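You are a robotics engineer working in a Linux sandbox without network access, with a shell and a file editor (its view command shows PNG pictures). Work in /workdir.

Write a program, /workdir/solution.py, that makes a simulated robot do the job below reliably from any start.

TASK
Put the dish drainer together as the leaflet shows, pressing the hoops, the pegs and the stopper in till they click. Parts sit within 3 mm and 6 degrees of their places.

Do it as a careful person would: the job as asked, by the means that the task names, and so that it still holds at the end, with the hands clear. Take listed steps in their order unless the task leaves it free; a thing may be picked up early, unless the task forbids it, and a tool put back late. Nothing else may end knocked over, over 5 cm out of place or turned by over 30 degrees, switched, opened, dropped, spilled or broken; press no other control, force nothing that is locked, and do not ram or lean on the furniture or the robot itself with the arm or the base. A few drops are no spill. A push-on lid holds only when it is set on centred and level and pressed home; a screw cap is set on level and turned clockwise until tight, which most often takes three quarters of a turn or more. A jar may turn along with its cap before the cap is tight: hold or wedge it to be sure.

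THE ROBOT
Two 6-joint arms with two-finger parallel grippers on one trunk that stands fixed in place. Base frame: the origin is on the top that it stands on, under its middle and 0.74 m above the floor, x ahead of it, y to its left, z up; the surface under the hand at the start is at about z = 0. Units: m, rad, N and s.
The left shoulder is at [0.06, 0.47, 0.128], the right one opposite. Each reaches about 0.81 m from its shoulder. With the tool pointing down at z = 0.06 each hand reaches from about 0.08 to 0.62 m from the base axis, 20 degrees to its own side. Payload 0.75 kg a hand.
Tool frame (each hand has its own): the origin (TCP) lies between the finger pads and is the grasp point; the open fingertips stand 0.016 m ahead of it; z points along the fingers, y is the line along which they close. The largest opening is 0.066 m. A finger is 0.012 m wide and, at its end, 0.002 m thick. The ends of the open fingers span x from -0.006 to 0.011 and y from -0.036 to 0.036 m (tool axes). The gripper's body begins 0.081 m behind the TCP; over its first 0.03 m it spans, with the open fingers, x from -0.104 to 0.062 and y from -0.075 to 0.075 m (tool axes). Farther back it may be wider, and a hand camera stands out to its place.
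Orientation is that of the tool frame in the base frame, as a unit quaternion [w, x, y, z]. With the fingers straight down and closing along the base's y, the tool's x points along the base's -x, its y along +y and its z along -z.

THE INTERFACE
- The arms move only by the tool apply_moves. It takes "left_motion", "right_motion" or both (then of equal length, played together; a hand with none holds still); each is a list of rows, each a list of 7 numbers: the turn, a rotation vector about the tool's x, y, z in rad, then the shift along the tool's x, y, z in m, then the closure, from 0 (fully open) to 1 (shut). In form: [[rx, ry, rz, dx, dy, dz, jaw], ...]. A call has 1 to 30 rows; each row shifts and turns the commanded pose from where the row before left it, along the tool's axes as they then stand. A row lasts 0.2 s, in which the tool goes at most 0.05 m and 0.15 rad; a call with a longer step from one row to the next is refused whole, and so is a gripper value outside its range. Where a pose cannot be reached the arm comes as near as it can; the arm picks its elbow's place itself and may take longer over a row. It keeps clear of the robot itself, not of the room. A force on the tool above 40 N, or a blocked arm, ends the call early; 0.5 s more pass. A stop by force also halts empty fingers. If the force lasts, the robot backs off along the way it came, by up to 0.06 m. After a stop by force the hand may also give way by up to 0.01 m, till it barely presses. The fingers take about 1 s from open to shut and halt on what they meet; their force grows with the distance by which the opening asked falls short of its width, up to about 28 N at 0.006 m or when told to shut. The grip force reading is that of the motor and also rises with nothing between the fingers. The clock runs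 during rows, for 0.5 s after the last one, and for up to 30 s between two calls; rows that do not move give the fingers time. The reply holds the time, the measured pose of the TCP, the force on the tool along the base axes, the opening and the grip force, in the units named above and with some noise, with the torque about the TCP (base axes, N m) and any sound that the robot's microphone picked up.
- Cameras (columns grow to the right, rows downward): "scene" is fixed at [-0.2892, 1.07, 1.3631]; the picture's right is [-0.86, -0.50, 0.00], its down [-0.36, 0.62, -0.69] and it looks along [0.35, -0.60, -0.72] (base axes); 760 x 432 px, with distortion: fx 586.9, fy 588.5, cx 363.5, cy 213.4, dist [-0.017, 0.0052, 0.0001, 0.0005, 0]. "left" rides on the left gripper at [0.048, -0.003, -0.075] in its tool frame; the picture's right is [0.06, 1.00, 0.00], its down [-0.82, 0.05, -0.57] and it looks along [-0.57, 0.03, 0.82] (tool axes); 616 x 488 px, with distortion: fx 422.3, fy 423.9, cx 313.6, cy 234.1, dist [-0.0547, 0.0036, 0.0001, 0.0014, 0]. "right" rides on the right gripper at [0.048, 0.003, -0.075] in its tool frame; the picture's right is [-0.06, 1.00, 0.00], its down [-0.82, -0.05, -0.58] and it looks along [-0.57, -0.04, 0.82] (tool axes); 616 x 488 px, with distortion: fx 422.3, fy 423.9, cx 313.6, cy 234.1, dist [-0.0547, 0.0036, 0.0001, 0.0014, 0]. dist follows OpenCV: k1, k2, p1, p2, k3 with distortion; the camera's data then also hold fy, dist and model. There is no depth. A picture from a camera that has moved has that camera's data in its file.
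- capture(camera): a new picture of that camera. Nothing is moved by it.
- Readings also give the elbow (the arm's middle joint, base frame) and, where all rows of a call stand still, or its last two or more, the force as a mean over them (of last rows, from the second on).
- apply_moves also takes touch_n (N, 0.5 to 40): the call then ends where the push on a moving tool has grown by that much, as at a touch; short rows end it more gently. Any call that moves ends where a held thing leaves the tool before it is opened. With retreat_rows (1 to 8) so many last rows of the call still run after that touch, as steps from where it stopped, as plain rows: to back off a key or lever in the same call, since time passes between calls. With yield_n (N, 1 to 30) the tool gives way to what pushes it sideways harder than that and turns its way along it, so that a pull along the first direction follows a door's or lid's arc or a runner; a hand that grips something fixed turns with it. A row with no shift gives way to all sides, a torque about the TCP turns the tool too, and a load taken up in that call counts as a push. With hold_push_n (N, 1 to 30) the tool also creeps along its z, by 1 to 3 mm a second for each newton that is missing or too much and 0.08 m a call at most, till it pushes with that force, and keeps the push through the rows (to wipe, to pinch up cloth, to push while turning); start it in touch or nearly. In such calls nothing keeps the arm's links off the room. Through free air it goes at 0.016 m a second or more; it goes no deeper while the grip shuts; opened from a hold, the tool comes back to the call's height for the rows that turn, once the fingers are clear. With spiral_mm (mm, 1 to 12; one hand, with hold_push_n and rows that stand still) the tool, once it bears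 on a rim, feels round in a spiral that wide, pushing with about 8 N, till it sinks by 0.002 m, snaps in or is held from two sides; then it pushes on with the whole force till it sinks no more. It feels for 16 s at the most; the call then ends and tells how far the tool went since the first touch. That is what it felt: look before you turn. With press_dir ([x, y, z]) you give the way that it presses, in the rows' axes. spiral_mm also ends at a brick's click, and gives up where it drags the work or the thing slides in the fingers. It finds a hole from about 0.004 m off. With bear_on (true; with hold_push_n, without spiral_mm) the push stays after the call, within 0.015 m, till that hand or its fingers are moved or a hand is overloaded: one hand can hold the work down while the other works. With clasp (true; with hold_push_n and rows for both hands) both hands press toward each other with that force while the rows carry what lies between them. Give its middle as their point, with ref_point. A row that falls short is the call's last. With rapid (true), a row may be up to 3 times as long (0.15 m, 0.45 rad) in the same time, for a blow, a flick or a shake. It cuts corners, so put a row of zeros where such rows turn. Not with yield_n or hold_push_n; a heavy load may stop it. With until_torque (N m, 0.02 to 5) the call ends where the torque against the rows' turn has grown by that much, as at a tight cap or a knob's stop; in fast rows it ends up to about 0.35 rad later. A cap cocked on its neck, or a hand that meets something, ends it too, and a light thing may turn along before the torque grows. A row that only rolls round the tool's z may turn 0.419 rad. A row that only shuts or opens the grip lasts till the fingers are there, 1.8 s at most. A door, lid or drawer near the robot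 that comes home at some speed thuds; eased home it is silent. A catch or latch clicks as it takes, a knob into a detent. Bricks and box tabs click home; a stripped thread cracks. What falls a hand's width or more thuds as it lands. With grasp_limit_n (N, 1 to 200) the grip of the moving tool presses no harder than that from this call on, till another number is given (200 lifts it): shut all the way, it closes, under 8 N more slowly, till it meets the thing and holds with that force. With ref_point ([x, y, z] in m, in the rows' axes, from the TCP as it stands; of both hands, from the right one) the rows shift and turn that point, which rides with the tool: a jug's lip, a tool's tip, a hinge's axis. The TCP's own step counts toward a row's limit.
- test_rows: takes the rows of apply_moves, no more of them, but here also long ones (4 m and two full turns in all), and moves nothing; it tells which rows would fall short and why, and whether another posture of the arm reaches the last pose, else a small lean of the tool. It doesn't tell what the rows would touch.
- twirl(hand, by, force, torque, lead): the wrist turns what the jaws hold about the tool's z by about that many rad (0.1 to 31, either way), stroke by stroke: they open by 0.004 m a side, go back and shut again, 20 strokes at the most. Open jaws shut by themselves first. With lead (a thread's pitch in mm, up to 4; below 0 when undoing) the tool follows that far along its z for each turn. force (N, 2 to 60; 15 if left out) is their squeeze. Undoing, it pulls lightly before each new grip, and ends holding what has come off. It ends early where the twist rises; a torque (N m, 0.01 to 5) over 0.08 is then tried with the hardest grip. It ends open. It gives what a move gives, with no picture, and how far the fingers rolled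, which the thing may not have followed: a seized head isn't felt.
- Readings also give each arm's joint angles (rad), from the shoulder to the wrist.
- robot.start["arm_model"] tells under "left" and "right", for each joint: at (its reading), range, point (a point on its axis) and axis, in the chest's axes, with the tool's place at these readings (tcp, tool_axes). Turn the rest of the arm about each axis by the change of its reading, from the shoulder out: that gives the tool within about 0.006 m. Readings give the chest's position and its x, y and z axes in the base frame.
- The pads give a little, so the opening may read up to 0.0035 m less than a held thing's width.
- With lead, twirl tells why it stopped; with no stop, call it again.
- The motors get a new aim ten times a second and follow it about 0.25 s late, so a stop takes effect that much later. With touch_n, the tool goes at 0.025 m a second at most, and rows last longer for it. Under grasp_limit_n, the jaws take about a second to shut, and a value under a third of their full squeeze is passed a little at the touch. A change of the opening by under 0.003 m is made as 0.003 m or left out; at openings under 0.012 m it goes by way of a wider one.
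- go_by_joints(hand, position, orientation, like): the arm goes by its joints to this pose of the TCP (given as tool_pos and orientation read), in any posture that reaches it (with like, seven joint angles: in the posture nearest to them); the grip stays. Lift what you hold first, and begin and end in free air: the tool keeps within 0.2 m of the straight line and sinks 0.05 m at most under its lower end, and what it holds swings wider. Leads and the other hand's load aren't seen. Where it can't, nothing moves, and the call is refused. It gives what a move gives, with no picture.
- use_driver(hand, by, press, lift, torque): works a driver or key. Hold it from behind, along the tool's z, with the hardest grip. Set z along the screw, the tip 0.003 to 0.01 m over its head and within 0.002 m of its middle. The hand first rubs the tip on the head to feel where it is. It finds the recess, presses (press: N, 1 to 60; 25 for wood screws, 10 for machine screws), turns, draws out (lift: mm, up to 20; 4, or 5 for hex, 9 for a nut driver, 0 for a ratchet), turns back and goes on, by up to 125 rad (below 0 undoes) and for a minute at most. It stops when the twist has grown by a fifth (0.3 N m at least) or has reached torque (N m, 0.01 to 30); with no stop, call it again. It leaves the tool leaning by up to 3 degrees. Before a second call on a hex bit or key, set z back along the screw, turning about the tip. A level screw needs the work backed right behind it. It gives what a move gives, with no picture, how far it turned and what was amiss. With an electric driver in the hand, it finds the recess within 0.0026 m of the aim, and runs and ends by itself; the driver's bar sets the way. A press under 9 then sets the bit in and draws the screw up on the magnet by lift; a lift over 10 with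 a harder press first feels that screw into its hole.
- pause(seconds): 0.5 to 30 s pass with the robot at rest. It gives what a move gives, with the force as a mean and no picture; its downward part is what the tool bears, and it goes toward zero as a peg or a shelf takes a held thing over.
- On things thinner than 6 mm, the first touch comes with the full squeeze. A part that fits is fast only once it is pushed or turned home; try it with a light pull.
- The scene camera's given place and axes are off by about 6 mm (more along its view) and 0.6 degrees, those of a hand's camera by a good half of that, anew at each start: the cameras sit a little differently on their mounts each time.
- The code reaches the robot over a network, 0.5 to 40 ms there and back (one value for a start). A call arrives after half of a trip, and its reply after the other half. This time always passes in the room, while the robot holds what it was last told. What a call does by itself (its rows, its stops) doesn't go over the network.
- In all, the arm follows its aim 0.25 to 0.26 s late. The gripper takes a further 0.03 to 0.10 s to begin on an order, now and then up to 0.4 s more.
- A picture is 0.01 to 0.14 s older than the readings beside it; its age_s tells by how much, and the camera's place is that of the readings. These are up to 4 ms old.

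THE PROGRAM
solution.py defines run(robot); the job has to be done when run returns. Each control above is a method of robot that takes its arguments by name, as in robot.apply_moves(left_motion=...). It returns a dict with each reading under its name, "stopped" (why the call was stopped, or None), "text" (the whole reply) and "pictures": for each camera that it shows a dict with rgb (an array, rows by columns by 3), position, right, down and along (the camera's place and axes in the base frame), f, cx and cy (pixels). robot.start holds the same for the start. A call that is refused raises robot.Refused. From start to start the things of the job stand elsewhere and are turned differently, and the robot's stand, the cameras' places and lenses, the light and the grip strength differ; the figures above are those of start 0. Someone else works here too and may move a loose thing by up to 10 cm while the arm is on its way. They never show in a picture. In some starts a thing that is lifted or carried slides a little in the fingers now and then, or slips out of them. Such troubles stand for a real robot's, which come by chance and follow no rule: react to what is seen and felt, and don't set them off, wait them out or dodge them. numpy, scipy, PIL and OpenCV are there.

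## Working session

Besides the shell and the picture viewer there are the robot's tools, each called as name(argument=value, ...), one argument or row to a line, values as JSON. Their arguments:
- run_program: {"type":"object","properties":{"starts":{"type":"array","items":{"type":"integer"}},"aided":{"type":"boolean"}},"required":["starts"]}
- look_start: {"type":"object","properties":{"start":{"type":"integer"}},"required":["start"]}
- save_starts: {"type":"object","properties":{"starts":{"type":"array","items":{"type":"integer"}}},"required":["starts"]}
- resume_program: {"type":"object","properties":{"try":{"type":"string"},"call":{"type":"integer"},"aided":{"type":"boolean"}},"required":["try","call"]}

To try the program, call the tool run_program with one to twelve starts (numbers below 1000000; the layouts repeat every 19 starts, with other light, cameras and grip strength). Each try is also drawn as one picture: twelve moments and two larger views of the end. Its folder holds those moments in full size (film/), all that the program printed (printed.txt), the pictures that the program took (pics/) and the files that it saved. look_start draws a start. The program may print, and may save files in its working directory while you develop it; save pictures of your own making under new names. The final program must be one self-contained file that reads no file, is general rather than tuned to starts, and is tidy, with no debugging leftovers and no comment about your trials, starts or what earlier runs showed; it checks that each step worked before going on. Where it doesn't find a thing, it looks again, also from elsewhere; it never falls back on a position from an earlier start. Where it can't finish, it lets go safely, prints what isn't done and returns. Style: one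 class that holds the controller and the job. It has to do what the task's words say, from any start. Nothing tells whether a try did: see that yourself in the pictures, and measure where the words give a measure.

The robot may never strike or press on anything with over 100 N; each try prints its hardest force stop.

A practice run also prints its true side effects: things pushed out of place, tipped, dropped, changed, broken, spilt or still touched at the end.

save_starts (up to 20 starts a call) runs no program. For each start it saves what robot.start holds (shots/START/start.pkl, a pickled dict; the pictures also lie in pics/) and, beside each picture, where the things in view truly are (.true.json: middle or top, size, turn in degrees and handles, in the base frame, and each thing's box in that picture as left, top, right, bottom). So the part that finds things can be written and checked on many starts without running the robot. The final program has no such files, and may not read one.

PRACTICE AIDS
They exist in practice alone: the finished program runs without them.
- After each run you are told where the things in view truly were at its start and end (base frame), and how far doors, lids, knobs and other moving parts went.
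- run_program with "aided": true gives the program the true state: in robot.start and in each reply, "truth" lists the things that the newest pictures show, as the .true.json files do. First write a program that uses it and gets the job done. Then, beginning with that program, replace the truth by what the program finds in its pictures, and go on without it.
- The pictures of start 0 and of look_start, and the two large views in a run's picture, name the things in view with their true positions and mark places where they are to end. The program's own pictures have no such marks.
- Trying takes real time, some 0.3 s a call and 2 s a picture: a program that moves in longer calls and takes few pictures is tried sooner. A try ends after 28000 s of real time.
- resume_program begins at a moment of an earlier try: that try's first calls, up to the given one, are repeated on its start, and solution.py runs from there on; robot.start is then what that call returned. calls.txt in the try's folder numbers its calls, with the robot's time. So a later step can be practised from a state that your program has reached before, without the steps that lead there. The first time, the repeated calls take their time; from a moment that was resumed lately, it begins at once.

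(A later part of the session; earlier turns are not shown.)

View /workdir/v/f016.png

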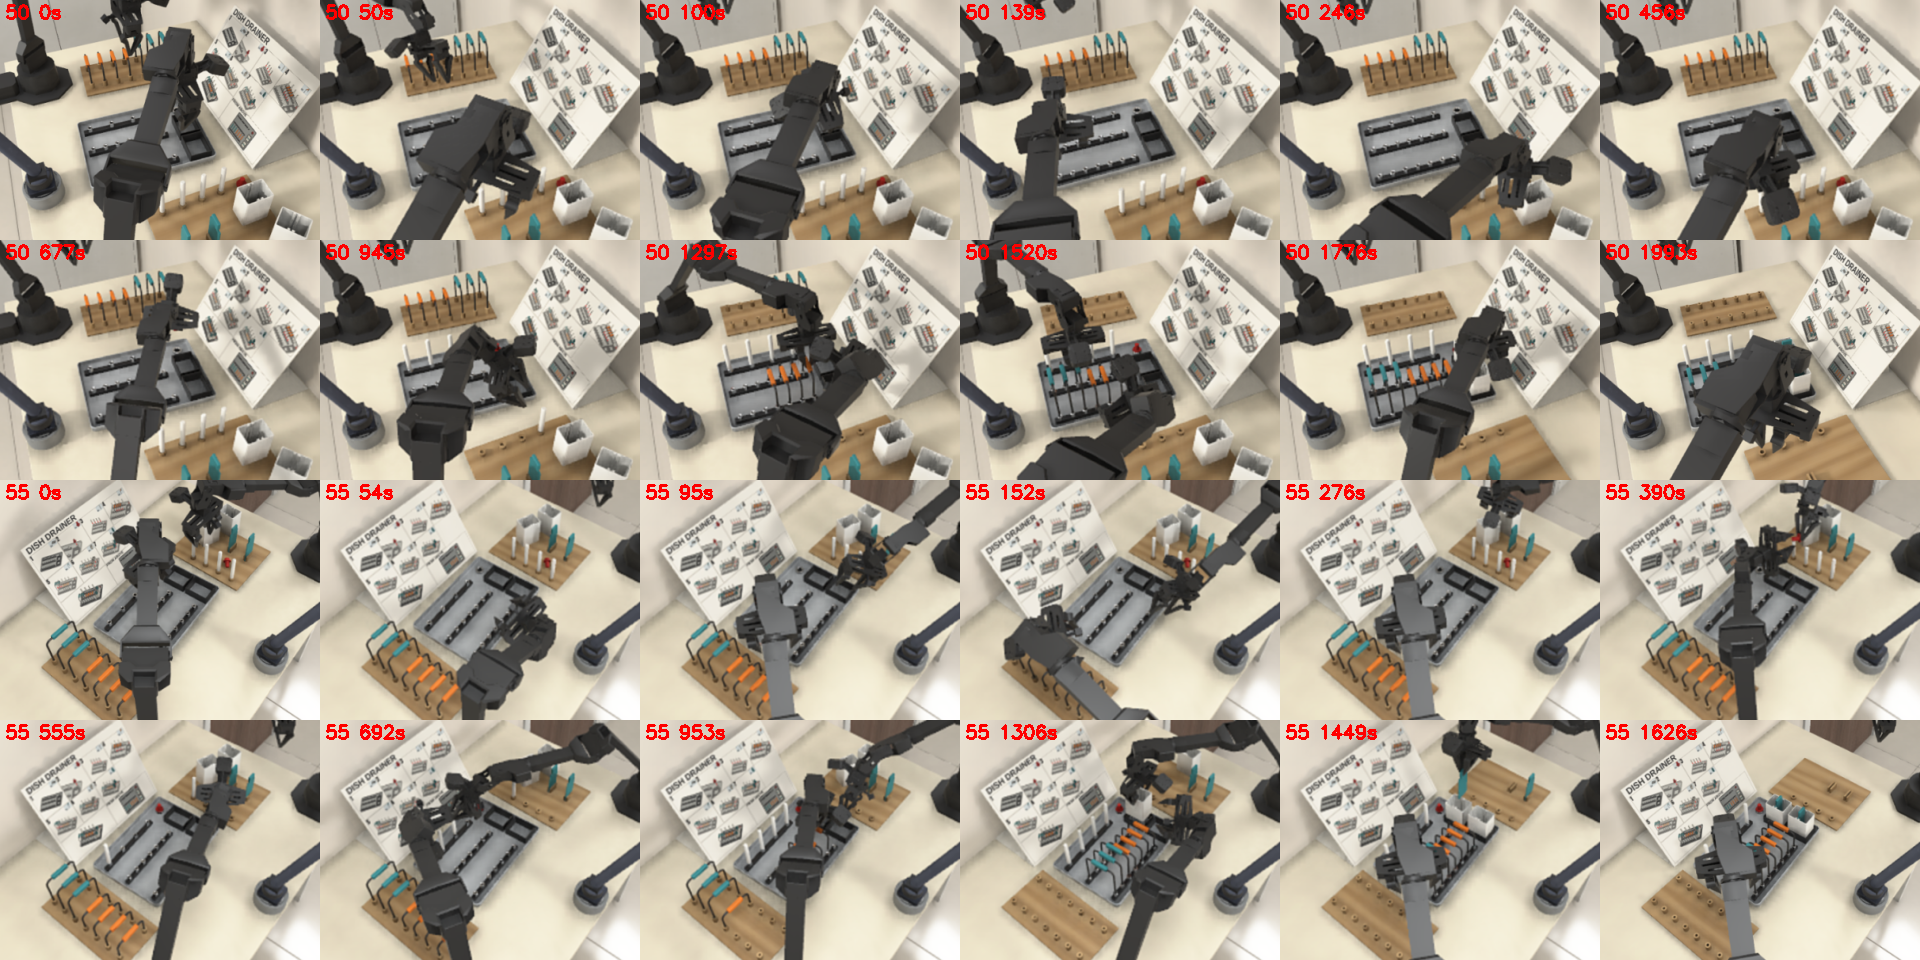

